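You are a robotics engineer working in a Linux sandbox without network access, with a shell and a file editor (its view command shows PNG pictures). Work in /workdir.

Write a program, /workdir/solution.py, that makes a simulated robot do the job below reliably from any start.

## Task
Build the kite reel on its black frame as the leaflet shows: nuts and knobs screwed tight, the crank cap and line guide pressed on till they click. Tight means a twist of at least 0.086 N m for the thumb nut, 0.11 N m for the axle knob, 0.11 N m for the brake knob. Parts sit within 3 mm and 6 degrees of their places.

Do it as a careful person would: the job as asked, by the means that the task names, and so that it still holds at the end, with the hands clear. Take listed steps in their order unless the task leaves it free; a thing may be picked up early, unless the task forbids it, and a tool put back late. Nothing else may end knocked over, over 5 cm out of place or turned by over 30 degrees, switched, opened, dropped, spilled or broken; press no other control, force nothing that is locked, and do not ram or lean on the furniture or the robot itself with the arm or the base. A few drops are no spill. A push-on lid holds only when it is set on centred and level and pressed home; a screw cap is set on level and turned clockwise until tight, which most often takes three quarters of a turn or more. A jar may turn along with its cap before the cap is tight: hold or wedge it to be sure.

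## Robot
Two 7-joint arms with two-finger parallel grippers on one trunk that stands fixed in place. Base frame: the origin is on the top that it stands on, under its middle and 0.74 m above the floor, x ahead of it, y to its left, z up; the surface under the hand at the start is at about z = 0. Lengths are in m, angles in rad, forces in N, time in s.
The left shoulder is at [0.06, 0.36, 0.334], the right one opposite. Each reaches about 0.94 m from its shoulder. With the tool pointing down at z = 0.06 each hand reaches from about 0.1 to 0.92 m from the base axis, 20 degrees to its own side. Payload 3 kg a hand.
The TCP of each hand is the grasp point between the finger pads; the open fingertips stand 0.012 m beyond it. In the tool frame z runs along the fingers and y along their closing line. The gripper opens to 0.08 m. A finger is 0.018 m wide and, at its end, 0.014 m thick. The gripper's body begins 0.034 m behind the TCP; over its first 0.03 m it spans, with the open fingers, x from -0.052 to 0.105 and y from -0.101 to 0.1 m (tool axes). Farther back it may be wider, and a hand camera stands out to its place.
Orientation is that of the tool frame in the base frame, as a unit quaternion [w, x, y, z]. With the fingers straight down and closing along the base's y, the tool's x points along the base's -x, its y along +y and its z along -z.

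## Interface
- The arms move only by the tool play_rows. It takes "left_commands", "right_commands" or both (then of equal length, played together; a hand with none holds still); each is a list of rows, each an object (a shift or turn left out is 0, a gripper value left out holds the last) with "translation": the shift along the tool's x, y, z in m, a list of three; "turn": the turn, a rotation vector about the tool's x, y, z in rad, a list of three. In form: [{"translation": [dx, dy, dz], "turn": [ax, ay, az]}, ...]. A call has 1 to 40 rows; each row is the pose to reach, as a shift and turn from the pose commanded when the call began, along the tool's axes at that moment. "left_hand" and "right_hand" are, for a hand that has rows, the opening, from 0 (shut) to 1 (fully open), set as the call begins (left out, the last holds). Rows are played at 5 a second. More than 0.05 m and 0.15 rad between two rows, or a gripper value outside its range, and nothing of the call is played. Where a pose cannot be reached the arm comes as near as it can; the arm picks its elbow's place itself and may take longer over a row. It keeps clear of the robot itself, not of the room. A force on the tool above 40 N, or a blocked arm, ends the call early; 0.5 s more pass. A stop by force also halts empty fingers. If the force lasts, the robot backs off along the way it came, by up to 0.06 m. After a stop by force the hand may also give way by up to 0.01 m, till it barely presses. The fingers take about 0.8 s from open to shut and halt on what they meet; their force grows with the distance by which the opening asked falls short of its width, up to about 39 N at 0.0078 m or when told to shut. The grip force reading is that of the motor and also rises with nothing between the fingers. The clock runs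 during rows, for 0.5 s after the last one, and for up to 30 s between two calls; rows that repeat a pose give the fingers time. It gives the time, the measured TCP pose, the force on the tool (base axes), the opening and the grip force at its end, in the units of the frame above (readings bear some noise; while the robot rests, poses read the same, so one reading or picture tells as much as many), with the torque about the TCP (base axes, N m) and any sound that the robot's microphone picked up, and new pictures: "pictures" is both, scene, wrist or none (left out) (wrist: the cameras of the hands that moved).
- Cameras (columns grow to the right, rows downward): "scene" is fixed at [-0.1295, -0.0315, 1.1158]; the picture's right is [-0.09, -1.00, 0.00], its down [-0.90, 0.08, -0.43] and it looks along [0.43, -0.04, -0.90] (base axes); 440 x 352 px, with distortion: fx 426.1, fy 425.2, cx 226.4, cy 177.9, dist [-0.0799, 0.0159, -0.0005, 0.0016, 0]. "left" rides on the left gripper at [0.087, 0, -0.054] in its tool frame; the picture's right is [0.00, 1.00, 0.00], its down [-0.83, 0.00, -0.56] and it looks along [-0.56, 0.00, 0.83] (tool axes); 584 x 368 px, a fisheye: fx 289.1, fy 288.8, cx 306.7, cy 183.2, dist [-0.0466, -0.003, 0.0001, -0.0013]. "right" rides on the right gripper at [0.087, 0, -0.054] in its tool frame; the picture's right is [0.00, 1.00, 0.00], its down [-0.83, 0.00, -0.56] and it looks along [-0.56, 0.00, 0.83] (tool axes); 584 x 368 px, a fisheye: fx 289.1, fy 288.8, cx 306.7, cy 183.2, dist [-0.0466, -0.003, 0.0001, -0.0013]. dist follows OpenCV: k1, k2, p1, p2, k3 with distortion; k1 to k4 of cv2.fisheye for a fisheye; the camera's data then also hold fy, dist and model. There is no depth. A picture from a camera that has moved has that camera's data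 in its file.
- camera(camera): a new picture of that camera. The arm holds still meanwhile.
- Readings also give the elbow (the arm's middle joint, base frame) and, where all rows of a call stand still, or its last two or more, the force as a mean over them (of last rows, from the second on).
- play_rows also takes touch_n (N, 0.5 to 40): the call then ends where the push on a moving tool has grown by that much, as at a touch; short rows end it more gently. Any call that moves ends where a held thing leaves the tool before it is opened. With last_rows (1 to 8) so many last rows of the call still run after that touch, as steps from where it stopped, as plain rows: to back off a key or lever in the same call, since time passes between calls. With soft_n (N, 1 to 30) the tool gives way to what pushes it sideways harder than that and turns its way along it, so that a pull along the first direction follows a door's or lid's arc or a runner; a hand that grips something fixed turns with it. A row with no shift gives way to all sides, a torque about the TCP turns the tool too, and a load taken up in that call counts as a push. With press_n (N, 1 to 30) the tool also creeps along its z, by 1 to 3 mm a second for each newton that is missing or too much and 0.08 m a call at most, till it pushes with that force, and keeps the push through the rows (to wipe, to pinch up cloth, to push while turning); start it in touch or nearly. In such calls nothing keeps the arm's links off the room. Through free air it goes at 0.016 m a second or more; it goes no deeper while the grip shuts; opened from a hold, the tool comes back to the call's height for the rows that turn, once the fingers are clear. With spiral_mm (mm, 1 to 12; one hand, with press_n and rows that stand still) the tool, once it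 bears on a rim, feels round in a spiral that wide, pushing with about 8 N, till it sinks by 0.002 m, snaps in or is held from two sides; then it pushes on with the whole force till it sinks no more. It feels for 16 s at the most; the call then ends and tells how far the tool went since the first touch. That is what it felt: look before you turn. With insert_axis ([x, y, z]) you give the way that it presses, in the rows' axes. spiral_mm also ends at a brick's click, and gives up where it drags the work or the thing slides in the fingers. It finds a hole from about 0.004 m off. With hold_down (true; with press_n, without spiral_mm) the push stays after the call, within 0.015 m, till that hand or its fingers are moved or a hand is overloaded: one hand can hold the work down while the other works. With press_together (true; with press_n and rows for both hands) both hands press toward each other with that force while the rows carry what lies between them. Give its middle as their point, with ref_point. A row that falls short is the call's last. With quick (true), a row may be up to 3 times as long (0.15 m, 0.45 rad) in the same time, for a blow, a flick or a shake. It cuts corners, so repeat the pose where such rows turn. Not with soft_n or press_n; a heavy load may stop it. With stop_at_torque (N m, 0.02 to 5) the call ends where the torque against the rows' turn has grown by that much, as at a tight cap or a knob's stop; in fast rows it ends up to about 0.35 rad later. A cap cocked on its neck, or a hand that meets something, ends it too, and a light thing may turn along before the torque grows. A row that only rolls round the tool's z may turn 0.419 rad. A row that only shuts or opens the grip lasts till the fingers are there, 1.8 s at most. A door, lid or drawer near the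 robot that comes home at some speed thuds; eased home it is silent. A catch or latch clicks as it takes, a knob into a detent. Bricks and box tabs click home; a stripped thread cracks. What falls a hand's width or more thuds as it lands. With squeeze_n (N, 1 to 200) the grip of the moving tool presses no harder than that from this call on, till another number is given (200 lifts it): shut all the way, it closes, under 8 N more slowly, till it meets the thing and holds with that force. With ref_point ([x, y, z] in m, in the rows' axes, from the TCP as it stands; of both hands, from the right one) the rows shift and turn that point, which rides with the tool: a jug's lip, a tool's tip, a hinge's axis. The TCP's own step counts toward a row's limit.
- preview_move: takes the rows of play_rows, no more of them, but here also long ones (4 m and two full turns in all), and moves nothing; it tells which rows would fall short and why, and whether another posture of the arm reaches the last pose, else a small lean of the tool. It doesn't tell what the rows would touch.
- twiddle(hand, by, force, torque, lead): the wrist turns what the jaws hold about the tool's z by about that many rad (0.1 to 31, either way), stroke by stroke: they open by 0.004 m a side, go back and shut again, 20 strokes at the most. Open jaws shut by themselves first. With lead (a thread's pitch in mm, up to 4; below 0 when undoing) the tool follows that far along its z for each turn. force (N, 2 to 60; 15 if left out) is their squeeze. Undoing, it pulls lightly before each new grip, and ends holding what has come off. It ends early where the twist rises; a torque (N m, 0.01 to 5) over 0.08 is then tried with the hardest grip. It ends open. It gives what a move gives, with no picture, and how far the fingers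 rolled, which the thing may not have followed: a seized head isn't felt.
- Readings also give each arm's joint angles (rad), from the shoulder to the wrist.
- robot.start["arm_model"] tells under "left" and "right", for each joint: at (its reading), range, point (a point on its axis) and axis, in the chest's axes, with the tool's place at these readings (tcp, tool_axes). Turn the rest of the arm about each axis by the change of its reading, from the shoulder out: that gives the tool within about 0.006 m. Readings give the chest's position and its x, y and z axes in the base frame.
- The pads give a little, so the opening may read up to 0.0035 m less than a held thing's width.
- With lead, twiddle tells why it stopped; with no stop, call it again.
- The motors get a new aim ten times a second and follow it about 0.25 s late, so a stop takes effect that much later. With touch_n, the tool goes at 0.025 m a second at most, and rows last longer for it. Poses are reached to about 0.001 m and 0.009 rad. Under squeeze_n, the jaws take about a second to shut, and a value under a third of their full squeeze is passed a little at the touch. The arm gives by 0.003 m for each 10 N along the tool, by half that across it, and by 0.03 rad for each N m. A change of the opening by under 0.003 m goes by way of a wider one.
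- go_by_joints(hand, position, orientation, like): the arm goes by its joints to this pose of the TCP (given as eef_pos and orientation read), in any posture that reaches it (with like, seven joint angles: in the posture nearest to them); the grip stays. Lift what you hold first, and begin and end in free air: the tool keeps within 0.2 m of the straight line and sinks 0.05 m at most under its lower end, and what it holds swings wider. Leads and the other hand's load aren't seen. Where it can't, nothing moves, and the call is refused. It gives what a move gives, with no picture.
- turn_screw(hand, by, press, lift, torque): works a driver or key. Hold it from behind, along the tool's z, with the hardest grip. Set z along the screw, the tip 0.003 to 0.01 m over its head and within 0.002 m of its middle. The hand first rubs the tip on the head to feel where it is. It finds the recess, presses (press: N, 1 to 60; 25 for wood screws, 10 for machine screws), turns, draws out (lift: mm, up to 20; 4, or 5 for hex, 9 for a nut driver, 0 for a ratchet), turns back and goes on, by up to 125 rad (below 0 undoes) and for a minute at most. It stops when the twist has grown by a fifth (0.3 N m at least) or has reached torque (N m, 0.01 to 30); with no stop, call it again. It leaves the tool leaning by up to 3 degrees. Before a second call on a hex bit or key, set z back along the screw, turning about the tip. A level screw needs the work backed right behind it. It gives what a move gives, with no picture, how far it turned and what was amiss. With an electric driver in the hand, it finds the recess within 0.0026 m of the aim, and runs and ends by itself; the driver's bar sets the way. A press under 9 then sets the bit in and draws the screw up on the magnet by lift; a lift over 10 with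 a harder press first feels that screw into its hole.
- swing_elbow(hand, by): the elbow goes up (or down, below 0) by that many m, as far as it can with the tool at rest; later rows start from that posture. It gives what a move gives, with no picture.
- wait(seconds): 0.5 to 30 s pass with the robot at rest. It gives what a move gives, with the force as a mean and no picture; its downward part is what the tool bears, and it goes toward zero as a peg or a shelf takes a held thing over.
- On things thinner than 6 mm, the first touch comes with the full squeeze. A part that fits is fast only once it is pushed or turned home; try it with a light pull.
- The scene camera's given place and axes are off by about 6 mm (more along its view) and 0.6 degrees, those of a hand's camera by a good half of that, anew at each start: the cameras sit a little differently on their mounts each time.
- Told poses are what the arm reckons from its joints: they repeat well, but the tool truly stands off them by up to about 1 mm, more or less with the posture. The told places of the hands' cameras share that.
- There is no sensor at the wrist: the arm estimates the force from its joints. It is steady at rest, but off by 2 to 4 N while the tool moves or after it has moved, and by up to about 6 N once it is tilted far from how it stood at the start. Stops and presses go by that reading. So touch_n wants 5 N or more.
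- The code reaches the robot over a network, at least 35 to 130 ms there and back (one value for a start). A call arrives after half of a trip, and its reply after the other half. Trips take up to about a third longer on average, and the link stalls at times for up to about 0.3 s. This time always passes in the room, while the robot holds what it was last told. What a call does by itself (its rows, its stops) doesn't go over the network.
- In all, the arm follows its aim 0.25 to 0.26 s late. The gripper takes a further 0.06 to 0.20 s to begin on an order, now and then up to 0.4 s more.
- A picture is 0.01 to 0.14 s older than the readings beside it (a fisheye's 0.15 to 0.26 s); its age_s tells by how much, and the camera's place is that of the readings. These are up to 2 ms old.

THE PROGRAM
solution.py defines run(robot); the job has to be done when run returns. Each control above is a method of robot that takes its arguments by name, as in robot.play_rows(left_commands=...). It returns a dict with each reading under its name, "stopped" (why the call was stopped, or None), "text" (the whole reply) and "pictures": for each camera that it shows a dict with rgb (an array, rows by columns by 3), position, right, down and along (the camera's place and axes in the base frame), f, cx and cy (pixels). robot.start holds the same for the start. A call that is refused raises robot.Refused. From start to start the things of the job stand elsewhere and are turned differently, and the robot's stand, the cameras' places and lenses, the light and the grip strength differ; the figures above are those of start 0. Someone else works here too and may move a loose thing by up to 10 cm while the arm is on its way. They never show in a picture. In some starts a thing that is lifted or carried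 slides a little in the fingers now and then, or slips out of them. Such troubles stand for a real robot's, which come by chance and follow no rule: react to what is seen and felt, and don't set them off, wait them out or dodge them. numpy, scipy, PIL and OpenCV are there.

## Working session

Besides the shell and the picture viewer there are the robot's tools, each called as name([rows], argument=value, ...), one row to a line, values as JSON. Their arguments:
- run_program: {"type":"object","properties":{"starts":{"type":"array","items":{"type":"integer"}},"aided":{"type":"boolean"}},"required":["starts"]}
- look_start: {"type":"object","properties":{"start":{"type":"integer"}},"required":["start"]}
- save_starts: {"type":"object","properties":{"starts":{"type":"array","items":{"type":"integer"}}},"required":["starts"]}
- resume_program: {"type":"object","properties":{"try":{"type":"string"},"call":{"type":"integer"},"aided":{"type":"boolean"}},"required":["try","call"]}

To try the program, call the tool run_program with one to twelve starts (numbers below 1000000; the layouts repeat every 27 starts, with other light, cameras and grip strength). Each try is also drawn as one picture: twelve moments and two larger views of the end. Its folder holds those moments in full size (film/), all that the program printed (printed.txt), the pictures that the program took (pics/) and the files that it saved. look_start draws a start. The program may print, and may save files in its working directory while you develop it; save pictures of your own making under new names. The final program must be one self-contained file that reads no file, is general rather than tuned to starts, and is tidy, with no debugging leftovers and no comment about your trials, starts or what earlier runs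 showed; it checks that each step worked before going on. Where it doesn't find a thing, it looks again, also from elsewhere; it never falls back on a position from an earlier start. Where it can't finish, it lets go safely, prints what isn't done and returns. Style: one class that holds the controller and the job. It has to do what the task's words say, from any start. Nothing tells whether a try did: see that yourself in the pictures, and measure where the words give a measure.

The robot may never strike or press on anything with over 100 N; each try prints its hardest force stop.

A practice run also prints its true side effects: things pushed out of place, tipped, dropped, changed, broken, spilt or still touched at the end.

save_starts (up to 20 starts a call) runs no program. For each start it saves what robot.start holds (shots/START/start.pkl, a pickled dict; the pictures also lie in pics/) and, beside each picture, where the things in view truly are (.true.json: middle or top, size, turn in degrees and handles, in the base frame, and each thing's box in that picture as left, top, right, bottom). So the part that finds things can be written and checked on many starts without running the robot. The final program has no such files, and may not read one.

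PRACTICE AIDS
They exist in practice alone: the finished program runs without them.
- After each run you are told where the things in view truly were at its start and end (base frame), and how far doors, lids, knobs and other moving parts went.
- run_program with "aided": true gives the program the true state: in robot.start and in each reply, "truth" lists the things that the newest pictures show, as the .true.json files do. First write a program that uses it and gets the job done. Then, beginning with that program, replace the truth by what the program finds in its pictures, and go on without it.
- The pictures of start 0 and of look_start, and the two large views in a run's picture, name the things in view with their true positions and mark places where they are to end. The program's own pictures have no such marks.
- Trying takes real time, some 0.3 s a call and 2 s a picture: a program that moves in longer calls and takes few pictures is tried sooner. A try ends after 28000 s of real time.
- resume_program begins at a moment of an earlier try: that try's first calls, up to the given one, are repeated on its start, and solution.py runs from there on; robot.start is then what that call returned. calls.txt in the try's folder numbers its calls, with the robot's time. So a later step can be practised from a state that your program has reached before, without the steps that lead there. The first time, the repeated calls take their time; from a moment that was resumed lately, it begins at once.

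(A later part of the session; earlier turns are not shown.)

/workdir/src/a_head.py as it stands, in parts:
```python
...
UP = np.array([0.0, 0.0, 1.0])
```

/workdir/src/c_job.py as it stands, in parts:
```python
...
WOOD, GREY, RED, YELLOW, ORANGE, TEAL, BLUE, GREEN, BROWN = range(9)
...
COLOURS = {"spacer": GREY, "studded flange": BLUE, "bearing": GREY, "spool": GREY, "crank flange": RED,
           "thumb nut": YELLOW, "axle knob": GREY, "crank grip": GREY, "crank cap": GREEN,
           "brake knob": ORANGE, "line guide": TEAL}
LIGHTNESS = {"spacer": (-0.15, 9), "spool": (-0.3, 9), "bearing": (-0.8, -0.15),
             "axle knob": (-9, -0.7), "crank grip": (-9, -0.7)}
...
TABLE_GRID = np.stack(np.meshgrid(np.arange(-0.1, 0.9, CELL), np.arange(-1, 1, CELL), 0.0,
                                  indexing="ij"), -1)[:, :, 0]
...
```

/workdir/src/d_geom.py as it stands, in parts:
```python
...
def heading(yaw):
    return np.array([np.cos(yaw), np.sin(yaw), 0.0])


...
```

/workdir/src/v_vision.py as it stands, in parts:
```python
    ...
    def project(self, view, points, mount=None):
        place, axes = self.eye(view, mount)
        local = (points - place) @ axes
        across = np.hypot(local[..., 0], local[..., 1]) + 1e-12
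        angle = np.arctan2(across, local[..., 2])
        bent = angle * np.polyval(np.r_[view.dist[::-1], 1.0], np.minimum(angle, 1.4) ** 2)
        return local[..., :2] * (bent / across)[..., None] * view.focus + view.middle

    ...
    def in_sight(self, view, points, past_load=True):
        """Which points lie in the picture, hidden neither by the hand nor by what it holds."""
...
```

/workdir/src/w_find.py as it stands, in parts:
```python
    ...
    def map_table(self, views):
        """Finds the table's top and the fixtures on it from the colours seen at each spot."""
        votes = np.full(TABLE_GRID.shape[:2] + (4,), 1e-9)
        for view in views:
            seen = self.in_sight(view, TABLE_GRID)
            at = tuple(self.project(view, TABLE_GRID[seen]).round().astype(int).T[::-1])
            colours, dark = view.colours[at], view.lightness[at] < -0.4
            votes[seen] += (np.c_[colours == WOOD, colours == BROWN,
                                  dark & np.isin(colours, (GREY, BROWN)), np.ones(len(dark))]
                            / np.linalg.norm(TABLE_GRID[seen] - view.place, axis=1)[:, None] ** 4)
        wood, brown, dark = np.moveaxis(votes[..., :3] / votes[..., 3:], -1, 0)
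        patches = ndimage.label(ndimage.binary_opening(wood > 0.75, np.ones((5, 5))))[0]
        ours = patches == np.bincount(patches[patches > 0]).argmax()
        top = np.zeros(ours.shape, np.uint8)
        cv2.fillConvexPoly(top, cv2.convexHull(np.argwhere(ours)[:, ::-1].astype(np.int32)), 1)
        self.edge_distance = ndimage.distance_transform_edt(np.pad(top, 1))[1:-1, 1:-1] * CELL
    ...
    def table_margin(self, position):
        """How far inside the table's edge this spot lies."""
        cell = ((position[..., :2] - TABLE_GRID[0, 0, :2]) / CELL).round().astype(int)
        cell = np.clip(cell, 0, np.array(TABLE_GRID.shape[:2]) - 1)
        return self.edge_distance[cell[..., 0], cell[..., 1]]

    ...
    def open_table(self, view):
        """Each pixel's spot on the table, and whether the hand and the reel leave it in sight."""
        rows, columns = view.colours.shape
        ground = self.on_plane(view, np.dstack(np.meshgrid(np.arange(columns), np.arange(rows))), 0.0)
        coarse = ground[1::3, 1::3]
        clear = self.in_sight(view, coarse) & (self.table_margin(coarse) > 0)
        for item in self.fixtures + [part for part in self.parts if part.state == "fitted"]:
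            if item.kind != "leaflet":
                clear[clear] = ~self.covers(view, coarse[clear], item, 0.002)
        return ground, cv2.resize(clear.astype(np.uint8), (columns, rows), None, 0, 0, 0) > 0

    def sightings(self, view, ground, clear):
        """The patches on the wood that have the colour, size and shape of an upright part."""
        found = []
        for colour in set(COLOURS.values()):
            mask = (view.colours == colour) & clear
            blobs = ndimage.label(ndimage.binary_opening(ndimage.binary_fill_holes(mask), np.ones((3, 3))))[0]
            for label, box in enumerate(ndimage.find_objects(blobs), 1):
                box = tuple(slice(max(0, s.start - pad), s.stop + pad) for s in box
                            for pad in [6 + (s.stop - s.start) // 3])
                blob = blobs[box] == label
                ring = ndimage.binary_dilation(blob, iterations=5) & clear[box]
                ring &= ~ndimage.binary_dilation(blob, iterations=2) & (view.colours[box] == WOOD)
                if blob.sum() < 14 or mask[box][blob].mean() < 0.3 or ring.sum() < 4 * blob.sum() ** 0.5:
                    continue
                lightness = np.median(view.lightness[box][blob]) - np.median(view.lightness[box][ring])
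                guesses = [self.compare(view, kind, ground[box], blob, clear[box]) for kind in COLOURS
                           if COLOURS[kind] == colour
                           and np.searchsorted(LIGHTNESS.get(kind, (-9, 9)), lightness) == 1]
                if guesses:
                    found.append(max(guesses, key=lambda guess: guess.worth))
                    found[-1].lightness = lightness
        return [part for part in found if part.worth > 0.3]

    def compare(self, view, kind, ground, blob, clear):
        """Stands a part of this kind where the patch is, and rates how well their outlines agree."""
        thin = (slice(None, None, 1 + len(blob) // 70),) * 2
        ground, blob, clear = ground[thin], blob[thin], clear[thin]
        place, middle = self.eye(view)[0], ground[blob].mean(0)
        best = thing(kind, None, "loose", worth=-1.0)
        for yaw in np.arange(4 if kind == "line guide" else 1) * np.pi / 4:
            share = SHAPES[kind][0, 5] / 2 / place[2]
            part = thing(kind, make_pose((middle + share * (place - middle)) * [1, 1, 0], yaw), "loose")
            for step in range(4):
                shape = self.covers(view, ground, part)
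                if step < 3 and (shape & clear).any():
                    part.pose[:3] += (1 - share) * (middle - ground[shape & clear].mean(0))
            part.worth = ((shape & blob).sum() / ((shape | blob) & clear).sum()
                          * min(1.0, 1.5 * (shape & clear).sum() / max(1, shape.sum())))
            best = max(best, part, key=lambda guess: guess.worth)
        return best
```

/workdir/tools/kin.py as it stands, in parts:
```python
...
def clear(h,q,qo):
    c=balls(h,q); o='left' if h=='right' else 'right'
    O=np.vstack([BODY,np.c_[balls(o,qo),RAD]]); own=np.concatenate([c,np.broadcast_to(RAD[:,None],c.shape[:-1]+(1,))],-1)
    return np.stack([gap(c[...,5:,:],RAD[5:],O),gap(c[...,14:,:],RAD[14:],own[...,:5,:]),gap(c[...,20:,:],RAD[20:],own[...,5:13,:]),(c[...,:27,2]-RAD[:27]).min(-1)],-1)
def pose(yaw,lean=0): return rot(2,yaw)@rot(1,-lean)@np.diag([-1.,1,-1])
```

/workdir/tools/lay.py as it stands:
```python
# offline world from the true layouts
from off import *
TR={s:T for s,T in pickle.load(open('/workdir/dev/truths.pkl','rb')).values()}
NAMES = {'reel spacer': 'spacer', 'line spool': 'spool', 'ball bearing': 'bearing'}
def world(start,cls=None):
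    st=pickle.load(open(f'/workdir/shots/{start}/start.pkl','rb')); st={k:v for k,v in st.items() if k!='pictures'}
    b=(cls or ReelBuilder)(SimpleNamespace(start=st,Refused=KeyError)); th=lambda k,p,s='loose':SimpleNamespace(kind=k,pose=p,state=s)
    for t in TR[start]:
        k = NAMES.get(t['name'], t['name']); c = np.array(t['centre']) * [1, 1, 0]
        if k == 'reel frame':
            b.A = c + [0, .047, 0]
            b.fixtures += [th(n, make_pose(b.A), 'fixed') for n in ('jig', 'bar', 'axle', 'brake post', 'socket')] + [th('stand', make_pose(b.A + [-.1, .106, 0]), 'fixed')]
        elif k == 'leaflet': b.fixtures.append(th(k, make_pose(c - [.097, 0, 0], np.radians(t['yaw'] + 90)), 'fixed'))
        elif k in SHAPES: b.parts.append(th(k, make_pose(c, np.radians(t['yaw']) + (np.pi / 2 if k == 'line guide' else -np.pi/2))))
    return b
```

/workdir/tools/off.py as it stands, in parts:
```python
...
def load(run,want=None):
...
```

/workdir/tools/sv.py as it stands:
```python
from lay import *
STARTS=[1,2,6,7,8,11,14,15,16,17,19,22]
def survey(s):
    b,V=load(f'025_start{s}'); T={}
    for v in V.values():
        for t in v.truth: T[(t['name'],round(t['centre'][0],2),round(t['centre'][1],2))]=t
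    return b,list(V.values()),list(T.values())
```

```bash
cd /workdir; echo 'CAMERA_PITCH, LENS_CIRCLE, EDGE_TRUST = -0.5982, 1.0, 1.0' >> src/c_robot.py; tail -4 src/c_robot.py; cd tools; time python3 _a.py
```

```text
    + [(-20 - z / 20, 0, z, 30) for z in range(150, 1000, 50)]) / 1000
PARKED = np.array([-1.1, -0.3, 0.0, 2.2, 0.0, 1.24, -0.3])
FINGERTIP, FULL_OPENING, ARM_MARGIN = 0.012, 0.08, 0.045
CAMERA_PITCH, LENS_CIRCLE, EDGE_TRUST = -0.5982, 1.0, 1.0
1 frame [-1.76  3.18] -1.5000000000000002 stand [-103.  108.] -7.499999999999999 leaflet [0.79 1.72] -1.0 table y -0.71 0.6 5.6 3.8 14 [('crank grip', np.float64(0.67))]
2 frame [-0.24 -0.82] 1.5000000000000002 stand [-103.  104.] -7.499999999999999 leaflet [-0.01 -0.17] -0.5 table y -0.8 0.5 5.5 3.9 14 [('crank grip', np.float64(0.49)), ('axle knob', np.float64(0.34))]
6 frame [-0.24 -0.82] 1.5000000000000002 stand [-103.  104.] -7.499999999999999 leaflet [-3.42 -1.95] 0.0 table y -0.71 0.6 5.8 3.9 14 [('bearing', 0), ('axle knob', 0)]
7 frame [-1.76  1.18] -1.5000000000000002 stand [-107.  106.] -7.499999999999999 leaflet [-2.03 -1.34] -1.0 table y -0.76 1.0 5.8 4.6 14 [('crank grip', np.float64(0.66))]
8 frame [-0.24 -0.82] 1.5000000000000002 stand [-99. 104.] -14.999999999999998 leaflet [-5.11  2.97] 0.0 table y -0.51 0.81 5.7 3.9 14 [('crank grip', np.float64(0.55))]
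11 frame [ 1.  -0.8] 0.0 stand [-103.  104.] 7.499999999999999 leaflet [-0.11 -0.03] 0.0 table y -0.71 0.6 5.5 4.1 14 [('crank grip', np.float64(0.69))]
14 frame [-1.   1.2] 0.0 stand [-101.  110.] -7.499999999999999 leaflet [-0.55  1.21] 0.5 table y -0.46 1.0 5.5 4.4 14 [('bearing', np.float64(0.35))]
15 frame [-3.  -0.8] 0.0 stand [-99. 104.] 7.499999999999999 leaflet [-3.42  2.05] 0.0 table y -0.61 1.0 5.5 4.4 14 [('crank grip', np.float64(0.7)), ('axle knob', np.float64(0.64))]
16 frame [-1.   1.2] 0.0 stand [-101.  110.] 7.499999999999999 leaflet [-2.  0.] 0.0 table y -0.56 1.0 5.5 4.4 14 [('bearing', np.float64(0.69)), ('axle knob', np.float64(0.67))]
17 frame [ 1.  -0.8] 0.0 stand [-103.  104.] 7.499999999999999 leaflet [-0.17 -1.8 ] 0.5 table y -0.61 0.7 5.3 4.0 14 [('crank grip', np.float64(0.57)), ('axle knob', np.float64(0.65))]
19 frame [-3.   1.2] 0.0 stand [-103.  106.] -7.499999999999999 leaflet [-2.05  0.14] 0.5 table y -0.66 0.64 5.6 3.7 14 [('crank grip', np.float64(0.69)), ('axle knob', np.float64(0.66))]
22 frame [ 1.  -0.8] 0.0 stand [-99. 108.] 7.499999999999999 leaflet [2.83 9.8 ] -0.5 table y -0.51 0.81 5.0 3.5 14 [('bearing', np.float64(0.53)), ('crank grip', np.float64(0.57)), ('axle knob', 0)]
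spool 46 [0.4  0.82 0.97 0.98 0.99] [ 1.33  2.16  5.03  9.81 15.89] [-0.05  0.    0.07  0.2   0.62]
line guide 43 [0.45 0.68 0.76 0.84 0.91] [1.1  1.91 3.4  6.81 8.11] [-0.54 -0.31 -0.05  0.1   0.16]
studded flange 63 [0.7  0.91 0.95 0.98 0.99] [ 0.77  2.36  4.08  6.67 13.41] [-0.37 -0.35 -0.32 -0.23 -0.14]
bearing 51 [0.64 0.77 0.87 0.93 0.95] [0.86 1.77 4.25 8.07 9.69] [-0.46 -0.37 -0.26 -0.2  -0.16]
crank flange 49 [0.55 0.87 0.9  0.95 0.99] [ 1.18  2.55  5.3   8.28 14.94] [-0.98 -0.95 -0.85 -0.68 -0.49]
thumb nut 131 [0.56 0.8  0.9  0.95 0.98] [0.54 2.13 3.97 6.27 8.8 ] [-0.24 -0.08  0.13  0.31  0.4 ]
brake knob 49 [0.43 0.73 0.92 0.97 0.99] [0.95 1.61 4.27 6.2  7.88] [-0.59 -0.5  -0.43 -0.35 -0.28]
crank cap 36 [0.64 0.71 0.82 0.93 0.97] [ 0.35  2.28  4.85  7.51 10.64] [-0.15 -0.07 -0.03  0.05  0.11]
spacer 34 [0.83 0.85 0.89 0.94 0.95] [0.95 2.21 4.08 7.1  9.96] [0.22 0.25 0.31 0.42 0.44]
crank grip 32 [0.47 0.57 0.66 0.73 0.8 ] [ 0.96  2.01  3.96  6.71 10.54] [-1.34 -1.26 -1.15 -1.   -0.86]
axle knob 12 [0.64 0.66 0.71 0.8  0.86] [1.76 2.34 4.44 8.34 9.54] [-0.82 -0.8  -0.74 -0.71 -0.7 ]
545
1 0 spacer - [0.76 0.22] 0.74 0.27 0.71
1 1 spacer line guide [ 0.44 -0.07] 0.51 -0.01 0.46
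1 1 spacer - [0.76 0.44] 0.59 0.3 0.74
1 2 spacer bearing [ 0.27 -0.28] 0.82 0.14 0.57
1 2 bearing axle knob [ 0.18 -0.44] 0.77 -0.8 0.71
1 3 spool - [0.57 0.04] 0.58 0.31 0.5
1 7 spacer line guide [ 0.43 -0.06] 0.69 0.06 0.39
1 7 spacer bearing [ 0.26 -0.28] 0.83 0.01 0.46
1 8 bearing axle knob [ 0.17 -0.41] 0.57 -0.66 0.54
1 9 spacer bearing [ 0.27 -0.26] 0.85 0.19 0.56
2 2 spacer bearing [ 0.27 -0.19] 0.89 0.34 0.51
2 2 spacer - [ 0.28 -0.44] 0.52 0.11 0.68
2 2 spool - [0.06 0.35] 0.6 0.35 0.6
2 2 spacer - [-0.02 -0.79] 0.88 0.2 1.08
2 3 spool - [0.56 0.  ] 0.55 -0.06 0.53
2 3 spacer bearing [ 0.27 -0.18] 0.71 -0.07 0.72
2 3 spool - [0.06 0.36] 0.63 0.39 0.62
2 4 crank grip line guide [ 0.07 -0.06] 0.6 -0.72 0.87
2 5 crank grip axle knob [ 0.51 -0.6 ] 0.71 -0.82 0.45
2 6 bearing axle knob [ 0.52 -0.61] 0.88 -0.78 0.71
2 7 spacer bearing [ 0.41 -0.55] 0.78 0.02 0.59
2 7 spacer bearing [ 0.27 -0.19] 0.81 -0.1 0.43
2 7 spool - [0.05 0.34] 0.62 0.25 0.71
2 8 bearing axle knob [ 0.51 -0.6 ] 0.69 -0.61 0.45
2 8 spacer bearing [ 0.41 -0.55] 0.89 0.18 0.45
2 8 spacer bearing [ 0.27 -0.19] 0.79 0.01 0.5
2 8 spool - [0.05 0.34] 0.64 0.18 0.94
2 9 spacer - [ 0.5  -0.28] 0.62 0.37 0.53
2 9 spacer bearing [ 0.27 -0.2 ] 0.69 -0.02 0.6
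6 1 bearing - [0.73 0.31] 0.64 -0.58 0.66
6 2 spacer bearing [0.13 0.25] 0.75 -0.02 0.52
6 2 spacer bearing [ 0.03 -0.24] 0.74 -0.09 0.66
6 4 spacer bearing [0.13 0.24] 0.85 0.14 0.62
6 5 crank grip axle knob [ 0.44 -0.53] 0.79 -0.84 0.42
6 5 bearing - [ 0.76 -0.19] 0.61 -0.15 0.73
6 5 bearing - [ 0.76 -0.41] 0.57 -0.2 0.64
6 6 crank grip axle knob [ 0.44 -0.51] 0.58 -0.92 0.61
6 6 spacer - [0.76 0.53] 0.66 -0.12 0.89
6 6 spacer - [0.76 0.47] 0.66 -0.12 0.85
6 6 bearing - [0.76 0.42] 0.71 -0.15 0.81
6 6 spacer - [0.76 0.37] 0.51 -0.13 0.78
6 6 spacer - [0.76 0.31] 0.56 -0.12 0.75
6 7 bearing axle knob [ 0.45 -0.53] 0.66 -0.79 0.58
6 7 spacer - [ 0.25 -0.71] 0.54 0.07 0.74
6 7 bearing line guide [ 0.17 -0.13] 0.62 -0.28 0.47
6 7 spacer - [ 0.17 -0.71] 0.59 0.09 0.77
6 7 spacer bearing [0.14 0.23] 0.63 -0.12 0.6
6 7 spacer - [ 0.05 -0.7 ] 0.62 0.13 0.81
6 7 spacer - [ 0.03 -0.7 ] 0.8 0.07 0.83
6 7 spacer bearing [ 0.04 -0.25] 0.72 -0.13 0.58
6 7 axle knob - [-0.02  0.12] 0.52 -0.96 0.64
6 8 bearing axle knob [ 0.45 -0.53] 0.6 -0.69 0.43
6 8 spacer - [ 0.11 -0.1 ] 0.67 -0.01 0.64
6 8 spacer bearing [ 0.04 -0.25] 0.71 0.04 0.65
6 8 spacer - [-0.06 -0.58] 0.55 0.08 0.76
6 9 bearing axle knob [ 0.44 -0.52] 0.77 -0.72 0.4
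7 0 spacer - [0.5  1.16] 0.7 0.24 0.73
7 0 spool - [0.65 1.34] 0.64 -0.07 0.93
7 0 bearing - [0.77 0.02] 0.61 -0.23 0.84
7 0 spacer - [0.77 0.21] 0.7 -0.07 0.73
7 1 spacer - [ 0.77 -0.7 ] 0.59 0.03 1.02
7 1 spacer - [ 0.77 -0.63] 0.66 -0.04 0.96
7 1 spacer - [ 0.77 -0.57] 0.66 -0.0 0.92
7 1 spacer - [ 0.77 -0.5 ] 0.58 -0.01 0.87
7 1 spacer - [0.76 0.55] 0.66 -0.15 0.8
7 2 spool - [ 0.55 -0.21] 0.63 0.35 0.51
7 2 spacer line guide [ 0.46 -0.06] 0.61 0.05 0.42
7 2 spacer bearing [ 0.26 -0.16] 0.88 0.08 0.5
7 2 spacer bearing [ 0.24 -0.21] 0.78 0.24 0.54
7 2 spacer - [-0.09 -0.71] 0.71 0.19 1.04
7 3 spacer bearing [ 0.26 -0.16] 0.6 -0.11 0.71
7 3 spacer - [0.01 0.74] 0.55 0.06 0.76
7 3 spacer - [-0.02  0.76] 0.63 0.09 0.79
7 3 spacer - [-0.06  0.79] 0.58 0.07 0.84
7 3 spacer - [-0.09  0.13] 0.62 -0.1 0.78
7 4 spacer - [0.5  1.03] 0.87 0.88 0.55
7 4 spacer - [-0.09  0.06] 0.62 -0.08 0.86
7 4 spacer - [-0.09  0.12] 0.61 -0.1 0.82
7 7 bearing axle knob [ 0.33 -0.64] 0.76 -0.76 0.67
7 8 bearing axle knob [ 0.33 -0.63] 0.6 -0.68 0.51
7 8 spacer bearing [ 0.25 -0.15] 0.78 -0.02 0.53
7 8 spacer bearing [ 0.23 -0.21] 0.77 -0.13 0.52
7 8 spacer - [-0.01 -0.75] 0.67 0.07 0.78
7 9 bearing axle knob [ 0.34 -0.61] 0.55 -0.67 0.39
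7 9 spacer bearing [ 0.26 -0.14] 0.7 -0.12 0.65
7 9 spacer bearing [ 0.24 -0.2 ] 0.8 0.05 0.61
7 9 spacer - [0.15 0.08] 0.81 0.13 0.86
8 0 bearing - [ 0.41 -0.05] 0.61 -0.31 0.75
8 0 bearing - [0.65 0.8 ] 0.55 -0.75 0.58
8 0 crank flange - [ 0.54 -0.22] 0.65 -0.79 0.92
8 1 spacer line guide [ 0.41 -0.  ] 0.67 0.04 0.42
8 2 spacer bearing [ 0.29 -0.17] 0.78 0.1 0.49
8 2 spacer - [ 0.28 -0.5 ] 0.62 0.15 0.73
8 2 spacer - [ 0.26 -0.5 ] 0.62 0.13 0.74
8 2 spacer - [ 0.24 -0.5 ] 0.62 0.13 0.74
8 2 bearing axle knob [ 0.19 -0.  ] 0.66 -0.68 0.47
8 2 spacer - [ 0.19 -0.5 ] 0.57 0.12 0.76
8 2 spacer - [ 0.12 -0.5 ] 0.6 0.36 0.78
8 2 spool - [ 0.05 -0.34] 0.59 0.3 0.71
8 2 spacer - [ 0.09 -0.5 ] 0.64 0.29 0.8
8 2 spacer - [ 0.07 -0.5 ] 0.79 0.22 0.81
8 3 spacer bearing [0.5  0.42] 0.95 -0.0 0.39
8 3 spool studded flange [0.35 0.4 ] 0.8 -0.16 0.43
8 3 bearing axle knob [ 0.19 -0.01] 0.87 -0.73 0.64
8 3 spool - [ 0.05 -0.34] 0.61 0.19 0.93
8 3 spacer - [ 0.08 -0.5 ] 0.78 0.39 1.05
8 4 spacer - [0.51 0.27] 0.65 0.29 0.54
8 6 spacer line guide [0.41 0.01] 0.68 -0.0 0.43
8 6 spacer - [0.69 0.27] 0.58 -0.06 0.69
8 7 spool - [0.54 0.22] 0.55 0.31 0.51
8 7 spacer bearing [ 0.29 -0.17] 0.87 -0.04 0.42
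8 7 spacer - [0.3  0.59] 0.69 -0.02 0.8
8 7 spool - [ 0.05 -0.35] 0.57 0.29 0.61
8 8 spool - [0.55 0.03] 0.56 -0.13 0.54
8 8 spacer bearing [ 0.29 -0.17] 0.79 0.2 0.5
8 8 bearing axle knob [0.19 0.01] 0.66 -0.7 0.64
8 8 spool - [ 0.05 -0.36] 0.61 0.29 0.62
8 9 spacer bearing [ 0.29 -0.17] 0.68 0.0 0.62
8 9 spool - [-0.02  0.34] 0.57 0.19 1.14
11 0 bearing - [ 0.42 -0.08] 0.54 -0.29 0.78
11 0 spacer - [0.77 0.22] 0.58 0.18 0.72
11 1 spacer - [ 0.77 -0.64] 0.73 -0.0 0.97
11 2 spacer line guide [ 0.41 -0.04] 0.71 -0.04 0.41
11 2 bearing axle knob [ 0.28 -0.45] 0.59 -0.68 0.69
11 3 spool - [0.58 0.  ] 0.64 0.26 0.52
11 5 bearing axle knob [ 0.29 -0.42] 0.53 -0.67 0.41
11 5 spacer - [ 0.75 -0.23] 0.63 0.82 0.7
11 6 spacer bearing [ 0.2  -0.44] 0.84 0.12 0.53
11 6 spacer line guide [ 0.42 -0.02] 0.58 0.08 0.43
11 7 spacer line guide [ 0.41 -0.03] 0.74 0.06 0.39
11 7 bearing axle knob [ 0.28 -0.44] 0.55 -0.64 0.54
11 7 spacer bearing [ 0.2  -0.45] 0.82 0.08 0.57
11 7 spacer - [-0.08 -0.65] 0.51 0.07 0.85
11 7 axle knob - [-0.04  0.12] 0.71 -0.78 0.66
11 8 bearing axle knob [ 0.28 -0.43] 0.56 -0.62 0.47
11 8 spacer - [ 0.08 -0.7 ] 0.84 0.09 0.69
11 9 spool - [-0.01  0.33] 0.57 0.32 1.13
14 0 spacer - [ 0.71 -0.39] 0.56 0.12 1.14
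14 1 spacer line guide [ 0.23 -0.06] 0.76 0.01 0.41
14 1 crank grip axle knob [ 0.29 -0.2 ] 0.67 -0.74 0.48
14 1 spacer - [ 0.71 -0.43] 0.68 0.19 0.79
14 1 spacer - [ 0.72 -0.27] 0.72 -0.06 0.7
14 2 spool - [0.5  0.33] 0.53 0.36 0.45
14 2 bearing axle knob [ 0.29 -0.21] 0.67 -0.7 0.52
14 2 spacer - [ 0.27 -0.46] 0.55 0.02 0.7
14 2 bearing line guide [ 0.22 -0.06] 0.58 -0.3 0.47
14 2 spacer - [ 0.24 -0.46] 0.59 0.09 0.71
14 2 spacer bearing [0.21 0.11] 0.79 -0.11 0.45
14 2 spacer - [ 0.2  -0.46] 0.59 0.01 0.72
14 2 spacer - [ 0.14 -0.46] 0.55 0.03 0.74
14 2 spacer - [ 0.13 -0.46] 0.55 0.09 0.75
14 2 spool - [ 0.06 -0.33] 0.66 0.26 0.69
14 2 spacer - [ 0.11 -0.46] 0.57 0.13 0.76
14 2 spacer - [ 0.08 -0.45] 0.67 0.19 0.76
14 3 spacer bearing [ 0.4  -0.05] 0.78 0.19 0.58
14 3 bearing axle knob [ 0.29 -0.21] 0.87 -0.71 0.74
14 3 spacer bearing [0.21 0.12] 0.83 0.12 0.56
14 3 spool - [ 0.06 -0.33] 0.66 0.14 0.93
14 4 spool - [0.49 0.31] 0.73 0.3 0.51
14 4 spacer bearing [0.21 0.12] 0.69 0.03 0.68
14 4 spool - [-0.17  1.09] 0.85 -0.24 0.84
14 6 spacer bearing [0.21 0.11] 0.87 -0.12 0.43
14 7 spacer bearing [ 0.4  -0.05] 0.94 -0.06 0.39
14 7 bearing axle knob [ 0.29 -0.21] 0.56 -0.7 0.43
14 7 spacer bearing [0.21 0.11] 0.77 -0.1 0.5
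14 7 spool - [ 0.06 -0.35] 0.68 0.27 0.6
14 8 spacer bearing [ 0.4  -0.05] 0.72 -0.01 0.52
14 8 bearing axle knob [ 0.29 -0.2 ] 0.57 -0.65 0.49
14 8 spool - [ 0.06 -0.35] 0.7 0.28 0.62
14 8 axle knob - [-0.1   0.13] 0.68 -1.05 0.9
14 9 bearing - [0.22 0.  ] 0.59 -0.18 0.77
14 9 spool - [ 0.05 -0.33] 0.55 0.33 0.62
14 9 spool - [-0.15  0.42] 0.65 0.2 1.26
15 0 bearing - [0.26 0.7 ] 0.65 -0.41 0.4
15 0 spacer - [0.5  1.18] 0.67 0.59 0.75
15 0 spacer - [0.5  1.25] 0.62 0.33 0.81
15 0 spacer - [0.76 0.22] 0.53 -0.08 0.72
15 1 spacer - [ 0.54 -0.6 ] 0.75 0.26 0.84
15 2 spacer line guide [ 0.41 -0.03] 0.68 0.02 0.41
15 2 bearing axle knob [ 0.25 -0.26] 0.64 -0.72 0.56
15 2 bearing - [-0.06  0.7 ] 0.74 -0.29 0.87
15 3 bearing axle knob [ 0.25 -0.27] 0.82 -0.78 0.8
15 4 spacer bearing [0.16 0.09] 0.75 -0.01 0.72
15 4 spacer bearing [0.09 0.14] 0.7 0.01 0.71
15 5 bearing axle knob [ 0.26 -0.25] 0.63 -0.66 0.5
15 6 crank grip axle knob [ 0.26 -0.25] 0.8 -0.72 0.42
15 6 spacer - [ 0.26 -0.61] 0.54 -0.08 0.65
15 6 spacer line guide [ 0.42 -0.02] 0.71 -0.03 0.43
15 6 spacer - [ 0.48 -0.61] 0.54 0.24 0.69
15 6 spacer - [ 0.52 -0.61] 0.56 0.28 0.71
15 6 bearing - [ 0.75 -0.22] 0.61 -0.15 0.65
15 7 spacer - [0.5  0.17] 0.69 0.26 0.47
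15 7 spacer line guide [ 0.41 -0.02] 0.7 0.11 0.39
15 7 bearing axle knob [ 0.26 -0.26] 0.69 -0.72 0.46
15 8 bearing axle knob [ 0.26 -0.25] 0.68 -0.6 0.49
15 9 bearing axle knob [ 0.26 -0.25] 0.64 -0.66 0.57
16 0 spacer - [0.45 1.23] 0.51 0.78 0.77
16 1 bearing axle knob [ 0.21 -0.14] 0.57 -0.52 0.44
16 2 spacer bearing [0.19 0.03] 0.81 -0.11 0.47
16 2 spool - [-0.47  0.46] 0.53 0.08 1.06
16 3 spacer bearing [0.42 0.03] 0.77 -0.01 0.52
16 3 spacer bearing [0.19 0.04] 0.77 0.09 0.62
16 3 spacer - [-0.09  0.83] 0.68 0.1 0.88
16 4 spool - [0.5  0.29] 0.73 0.43 0.53
16 4 spacer bearing [0.19 0.03] 0.73 -0.06 0.75
16 4 spool - [-0.18  1.07] 0.58 -0.06 0.83
16 6 spacer bearing [0.41 0.03] 0.84 -0.13 0.43
16 7 crank grip axle knob [ 0.22 -0.13] 0.74 -0.71 0.45
16 7 spacer bearing [0.19 0.03] 0.76 -0.12 0.48
16 8 bearing axle knob [ 0.21 -0.13] 0.67 -0.76 0.56
17 0 bearing - [ 0.47 -0.14] 0.54 -0.3 0.84
17 1 bearing axle knob [ 0.22 -0.37] 0.68 -0.58 0.59
17 1 spacer bearing [0.41 0.  ] 0.88 -0.09 0.43
17 1 spacer bearing [ 0.42 -0.04] 0.82 -0.13 0.44
17 1 spacer line guide [ 0.46 -0.09] 0.65 -0.15 0.47
17 1 spacer - [0.76 0.6 ] 0.62 -0.12 0.82
17 2 bearing axle knob [ 0.21 -0.36] 0.72 -0.7 0.64
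17 2 spacer - [ 0.19 -0.59] 0.78 0.1 0.83
17 2 spacer - [ 0.17 -0.59] 0.73 0.11 0.84
17 3 spacer bearing [ 0.43 -0.03] 0.75 0.18 0.56
17 3 spacer bearing [0.41 0.01] 0.77 0.17 0.54
17 6 crank grip axle knob [ 0.22 -0.34] 0.71 -0.71 0.47
17 6 spacer bearing [0.41 0.  ] 0.88 -0.14 0.43
17 6 spacer line guide [ 0.46 -0.08] 0.54 0.03 0.44
17 6 spacer - [ 0.5 -0.6] 0.56 0.37 0.7
17 7 spool - [0.56 0.25] 0.64 0.36 0.53
17 7 spacer bearing [ 0.43 -0.04] 0.92 0.08 0.39
17 7 spacer bearing [0.41 0.  ] 0.93 0.13 0.4
17 7 bearing axle knob [ 0.21 -0.36] 0.65 -0.71 0.52
17 8 spool - [ 0.57 -0.01] 0.54 0.34 0.52
17 8 bearing axle knob [ 0.21 -0.35] 0.71 -0.77 0.51
17 8 spool - [ 0.06 -0.36] 0.51 0.31 0.62
19 2 spool - [ 0.52 -0.17] 0.62 0.44 0.47
19 2 crank grip axle knob [ 0.2  -0.07] 0.66 -0.79 0.49
19 2 bearing - [ 0.16 -0.19] 0.81 -0.21 0.56
19 3 spacer bearing [ 0.4  -0.19] 0.74 0.1 0.68
19 3 bearing - [ 0.15 -0.21] 0.64 -0.29 0.79
19 4 spacer - [-0.07  0.05] 0.57 0.01 0.86
19 7 spool - [0.53 0.17] 0.61 0.35 0.48
19 7 spacer bearing [0.43 0.07] 0.91 -0.03 0.42
19 8 spacer bearing [ 0.4  -0.18] 0.88 0.44 0.45
19 8 bearing axle knob [ 0.18 -0.06] 0.77 -0.68 0.61
19 9 bearing axle knob [ 0.18 -0.06] 0.7 -0.74 0.74
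19 9 spool - [-0.03  0.33] 0.52 0.2 1.14
22 2 spool - [ 0.06 -0.34] 0.57 0.3 0.7
22 2 bearing axle knob [ 0.11 -0.19] 0.71 -0.71 0.59
22 3 spacer bearing [0.45 0.16] 0.82 -0.15 0.44
22 3 spool - [ 0.06 -0.34] 0.6 0.22 0.93
22 7 spool - [0.56 0.23] 0.63 0.26 0.52
22 7 spool - [ 0.05 -0.35] 0.54 0.29 0.61
22 7 bearing axle knob [ 0.1  -0.19] 0.68 -0.73 0.52
22 8 spool - [0.56 0.06] 0.78 0.04 0.57
22 8 bearing - [0.14 0.18] 0.75 -0.32 0.77
22 8 spool - [ 0.06 -0.36] 0.62 0.26 0.62
22 8 bearing axle knob [ 0.1  -0.19] 0.9 -0.73 0.62
22 9 bearing axle knob [ 0.1  -0.18] 0.79 -0.63 0.68
22 9 spool - [0.   0.31] 0.6 0.18 1.11
real	1m59.913s
user	1m56.720s
sys	0m2.939s
```

```bash
cd /workdir; python3 - <<'E'
p='src/w_find.py'; t=open(p).read()
t=t.replace("np.c_[colours == WOOD, colours == BROWN,","np.c_[(colours == WOOD) & ~dark, colours == BROWN,")
t=t.replace("        clear = self.in_sight(view, coarse) & (self.table_margin(coarse) > 0)\n","        clear = self.in_sight(view, coarse)\n")
a=t.index("    def sightings("); b=t.index("    def compare(")
t=t[:a]+'''    def patches(self, view, clear):
        """The patches of a part's colour that have wood round them, each with its box of pixels."""
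        fringe = ndimage.binary_dilation(np.isin(view.colours, (RED, TEAL, BLUE, GREEN)), iterations=3)
        for colour in set(COLOURS.values()):
            mask = (view.colours == colour) & clear
            if colour == GREY:
                mask = (mask | (view.colours == BROWN) & clear) & ~fringe
            blobs = ndimage.label(ndimage.binary_opening(ndimage.binary_fill_holes(mask), np.ones((3, 3))))[0]
            for label, box in enumerate(ndimage.find_objects(blobs), 1):
                box = tuple(slice(max(0, s.start - pad), s.stop + pad) for s in box
                            for pad in [6 + (s.stop - s.start) // 3])
                blob = blobs[box] == label
                ring = ndimage.binary_dilation(blob, iterations=5) & clear[box]
                ring &= ~ndimage.binary_dilation(blob, iterations=2)
                wood = ring & (view.colours[box] == WOOD)
                if (blob.sum() > 14 and mask[box][blob].mean() > 0.3
                        and wood.sum() > max(0.65 * ring.sum(), 4 * blob.sum() ** 0.5)):
                    lightness = view.lightness[box]
                    yield colour, box, blob, np.median(lightness[blob]) - np.median(lightness[wood])

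    def sightings(self, view, ground, clear):
        """The parts that stand upright on the table, as far as this view tells."""
        found = []
        for colour, box, blob, lightness in self.patches(view, clear):
            guesses = [self.compare(view, kind, ground[box], blob, clear[box]) for kind in COLOURS
                       if COLOURS[kind] == colour
                       and np.searchsorted(LIGHTNESS.get(kind, (-9, 9)), lightness) == 1]
            part = max(guesses, key=lambda guess: guess.worth)
            part.lightness = lightness
            if part.worth > 0.3 and self.table_margin(part.pose) > 0.01:
                found.append(part)
        return found

    def seal_contrast(self, view, pose):
        """How much darker a bearing's seal would be than the rings on both sides of it."""
        circle = np.array([heading(angle) for angle in np.arange(0, 6.28, 0.26)])
        points = pose[:3] + np.array([0.0056, 0.0076, 0.0096])[:, None, None] * circle + 0.007 * UP
        pixels = self.project(view, points).astype(np.float32)
        inner, seal, outer = np.median(cv2.remap(view.lightness, pixels, None, cv2.INTER_LINEAR), axis=1)
        return (inner + outer) / 2 - seal

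'''+t[b:]
open(p,'w').write(t)
p='src/c_job.py'; t=open(p).read()
a=t.index("LIGHTNESS"); b=t.index("CELL =")
t=t[:a]+'''LIGHTNESS = {"spacer": (-0.3, 9), "spool": (-0.3, 9), "bearing": (-0.7, 9),
             "axle knob": (-9, -0.45), "crank grip": (-9, -0.6)}
'''+t[b:]
open(p,'w').write(t)
E
cd tools; cat > mkviews.py <<'E'
# cache of survey worlds
from sv import *
W={}
for s in STARTS:
    b,V,T=survey(s); b.map_table(V)
    print(s,TABLE_GRID[b.edge_distance>0][:,1].min().round(2),TABLE_GRID[b.edge_distance>0][:,1].max().round(2),[f.kind for f in b.fixtures[5:]],end='; ')
    W[s]=(b.fixtures,b.edge_distance)
pickle.dump(W,open('/tmp/fix.pkl','wb'))
E
python3 mkviews.py; cat > _a.py <<'E'
from sv import *
import time,collections
R=collections.defaultdict(list); FP=[]; W=pickle.load(open('/tmp/fix.pkl','rb')); SC=collections.defaultdict(list)
for s in STARTS:
    b,V,T=survey(s); b.fixtures,b.edge_distance=W[s]
    P=[(NAMES.get(t['name'],t['name']),np.array(t['centre'])*[1,1,0]) for t in T if NAMES.get(t['name'],t['name']) in COLOURS]; best={}
    for i,v in enumerate(V):
        for p in b.sightings(v,*b.open_table(v)):
            j=min(range(len(P)),key=lambda j:np.linalg.norm(P[j][1]-p.pose[:3])); k,c=P[j]; d=np.linalg.norm(c-p.pose[:3]); r=np.linalg.norm(p.pose[:3]-v.place)
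            if r>.6: continue
            if d<.03 and k in('spacer','bearing') and p.kind in('spacer','bearing'): SC[k].append((b.seal_contrast(v,p.pose),p.lightness,p.kind==k)); p.kind=k
            if d<.03 and k==p.kind: R[k].append((p.worth,d*1000,p.lightness,r)); best[j]=max(best.get(j,0),p.worth)
            else: FP.append((s,i,p.kind,k if d<.03 else '-',p.pose[:2].round(2),round(p.worth,2),round(float(p.lightness),2),round(r,2)))
    print(s,[(P[j][0],round(float(best.get(j,0)),2)) for j in range(len(P)) if best.get(j,0)<.75],end=' ')
for n,l in R.items():
    l=np.array(l); print(n,len(l),*np.percentile(l,[2,15,50,85,98],axis=0).T[[0,2]])
for n,l in SC.items(): print(n,*np.percentile(np.array(l,float),[2,15,50,85,98],axis=0).T)
print(len(FP))
for f in [f for f in FP if f[5]>.55][:30]: print(*f)
E
python3 _a.py
```

```text
1 -0.71 0.59 ['stand', 'leaflet']; 2 -0.8 0.5 ['stand', 'leaflet']; 6 -0.71 0.59 ['stand', 'leaflet']; 7 -0.76 0.54 ['stand', 'leaflet']; 8 -0.51 0.79 ['stand', 'leaflet']; 11 -0.71 0.59 ['stand', 'leaflet']; 14 -0.46 0.84 ['stand', 'leaflet']; 15 -0.61 0.69 ['stand', 'leaflet']; 16 -0.56 0.75 ['stand', 'leaflet']; 17 -0.61 0.69 ['stand', 'leaflet']; 19 -0.66 0.64 ['stand', 'leaflet']; 22 -0.51 0.79 ['stand', 'leaflet']; 1 [] 2 [] 6 [('line guide', 0.74)] 7 [] 8 [] 11 [('thumb nut', 0.69)] 14 [] 15 [('thumb nut', 0.68), ('crank cap', 0.7), ('line guide', 0.73)] 16 [('crank cap', 0.73)] 17 [] 19 [('crank cap', 0.74), ('line guide', 0.75)] 22 [('bearing', 0.64), ('line guide', 0.71)] spool 56 [0.43 0.92 0.96 0.98 0.98] [-0.04  0.    0.06  0.15  0.61]
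studded flange 70 [0.88 0.91 0.94 0.98 0.99] [-0.38 -0.35 -0.32 -0.26 -0.17]
bearing 104 [0.65 0.8  0.89 0.94 0.96] [-0.46 -0.35 -0.21  0.08  0.24]
thumb nut 164 [0.52 0.78 0.9  0.95 0.98] [-0.38 -0.14  0.07  0.27  0.4 ]
line guide 54 [0.48 0.67 0.76 0.82 0.89] [-0.6  -0.51 -0.22  0.09  0.15]
crank cap 47 [0.58 0.67 0.78 0.9  0.96] [-0.18 -0.12 -0.05  0.04  0.09]
spacer 46 [0.84 0.87 0.91 0.94 0.96] [0.16 0.19 0.27 0.37 0.43]
crank grip 41 [0.67 0.78 0.84 0.87 0.93] [-1.29 -1.19 -1.1  -0.98 -0.79]
crank flange 57 [0.48 0.87 0.9  0.94 0.99] [-0.98 -0.95 -0.85 -0.67 -0.5 ]
brake knob 58 [0.41 0.61 0.92 0.97 0.99] [-0.71 -0.56 -0.44 -0.36 -0.28]
axle knob 46 [0.74 0.77 0.82 0.89 0.91] [-0.86 -0.81 -0.74 -0.69 -0.61]
bearing [-0.05 -0.02  0.04  0.15  0.22] [-0.46 -0.35 -0.21  0.08  0.24] [0. 1. 1. 1. 1.]
spacer [-0.12 -0.1  -0.07 -0.03 -0.02] [0.16 0.19 0.27 0.37 0.43] [0. 1. 1. 1. 1.]
68
1 3 spool - [0.57 0.05] 0.6 0.32 0.5
2 2 spacer - [ 0.51 -0.19] 0.59 0.4 0.49
2 3 spool - [0.56 0.  ] 0.57 -0.07 0.52
2 9 spacer - [ 0.5  -0.28] 0.62 0.37 0.53
6 9 crank grip axle knob [ 0.44 -0.53] 0.85 -0.66 0.4
7 2 spool - [ 0.55 -0.21] 0.63 0.35 0.51
8 4 bearing - [0.51 0.27] 0.69 0.29 0.54
8 8 spool - [0.56 0.01] 0.66 -0.01 0.53
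11 3 spool - [0.58 0.01] 0.65 0.27 0.52
14 3 axle knob crank grip [0.2  0.15] 0.82 -0.91 0.56
14 4 spool - [0.49 0.31] 0.73 0.3 0.51
14 6 axle knob crank grip [0.2  0.17] 0.89 -0.81 0.46
15 7 spacer - [0.5  0.17] 0.69 0.26 0.47
16 4 spool - [0.5  0.29] 0.72 0.41 0.53
17 5 bearing axle knob [ 0.22 -0.35] 0.67 -0.68 0.45
17 7 spool - [0.56 0.25] 0.64 0.36 0.53
19 2 spacer - [ 0.48 -0.07] 0.6 0.29 0.42
19 2 spool - [ 0.52 -0.18] 0.66 0.43 0.48
19 7 spool - [0.53 0.17] 0.65 0.34 0.48
22 7 spool - [0.56 0.23] 0.63 0.26 0.52
22 8 spool - [0.56 0.05] 0.77 -0.05 0.57
```

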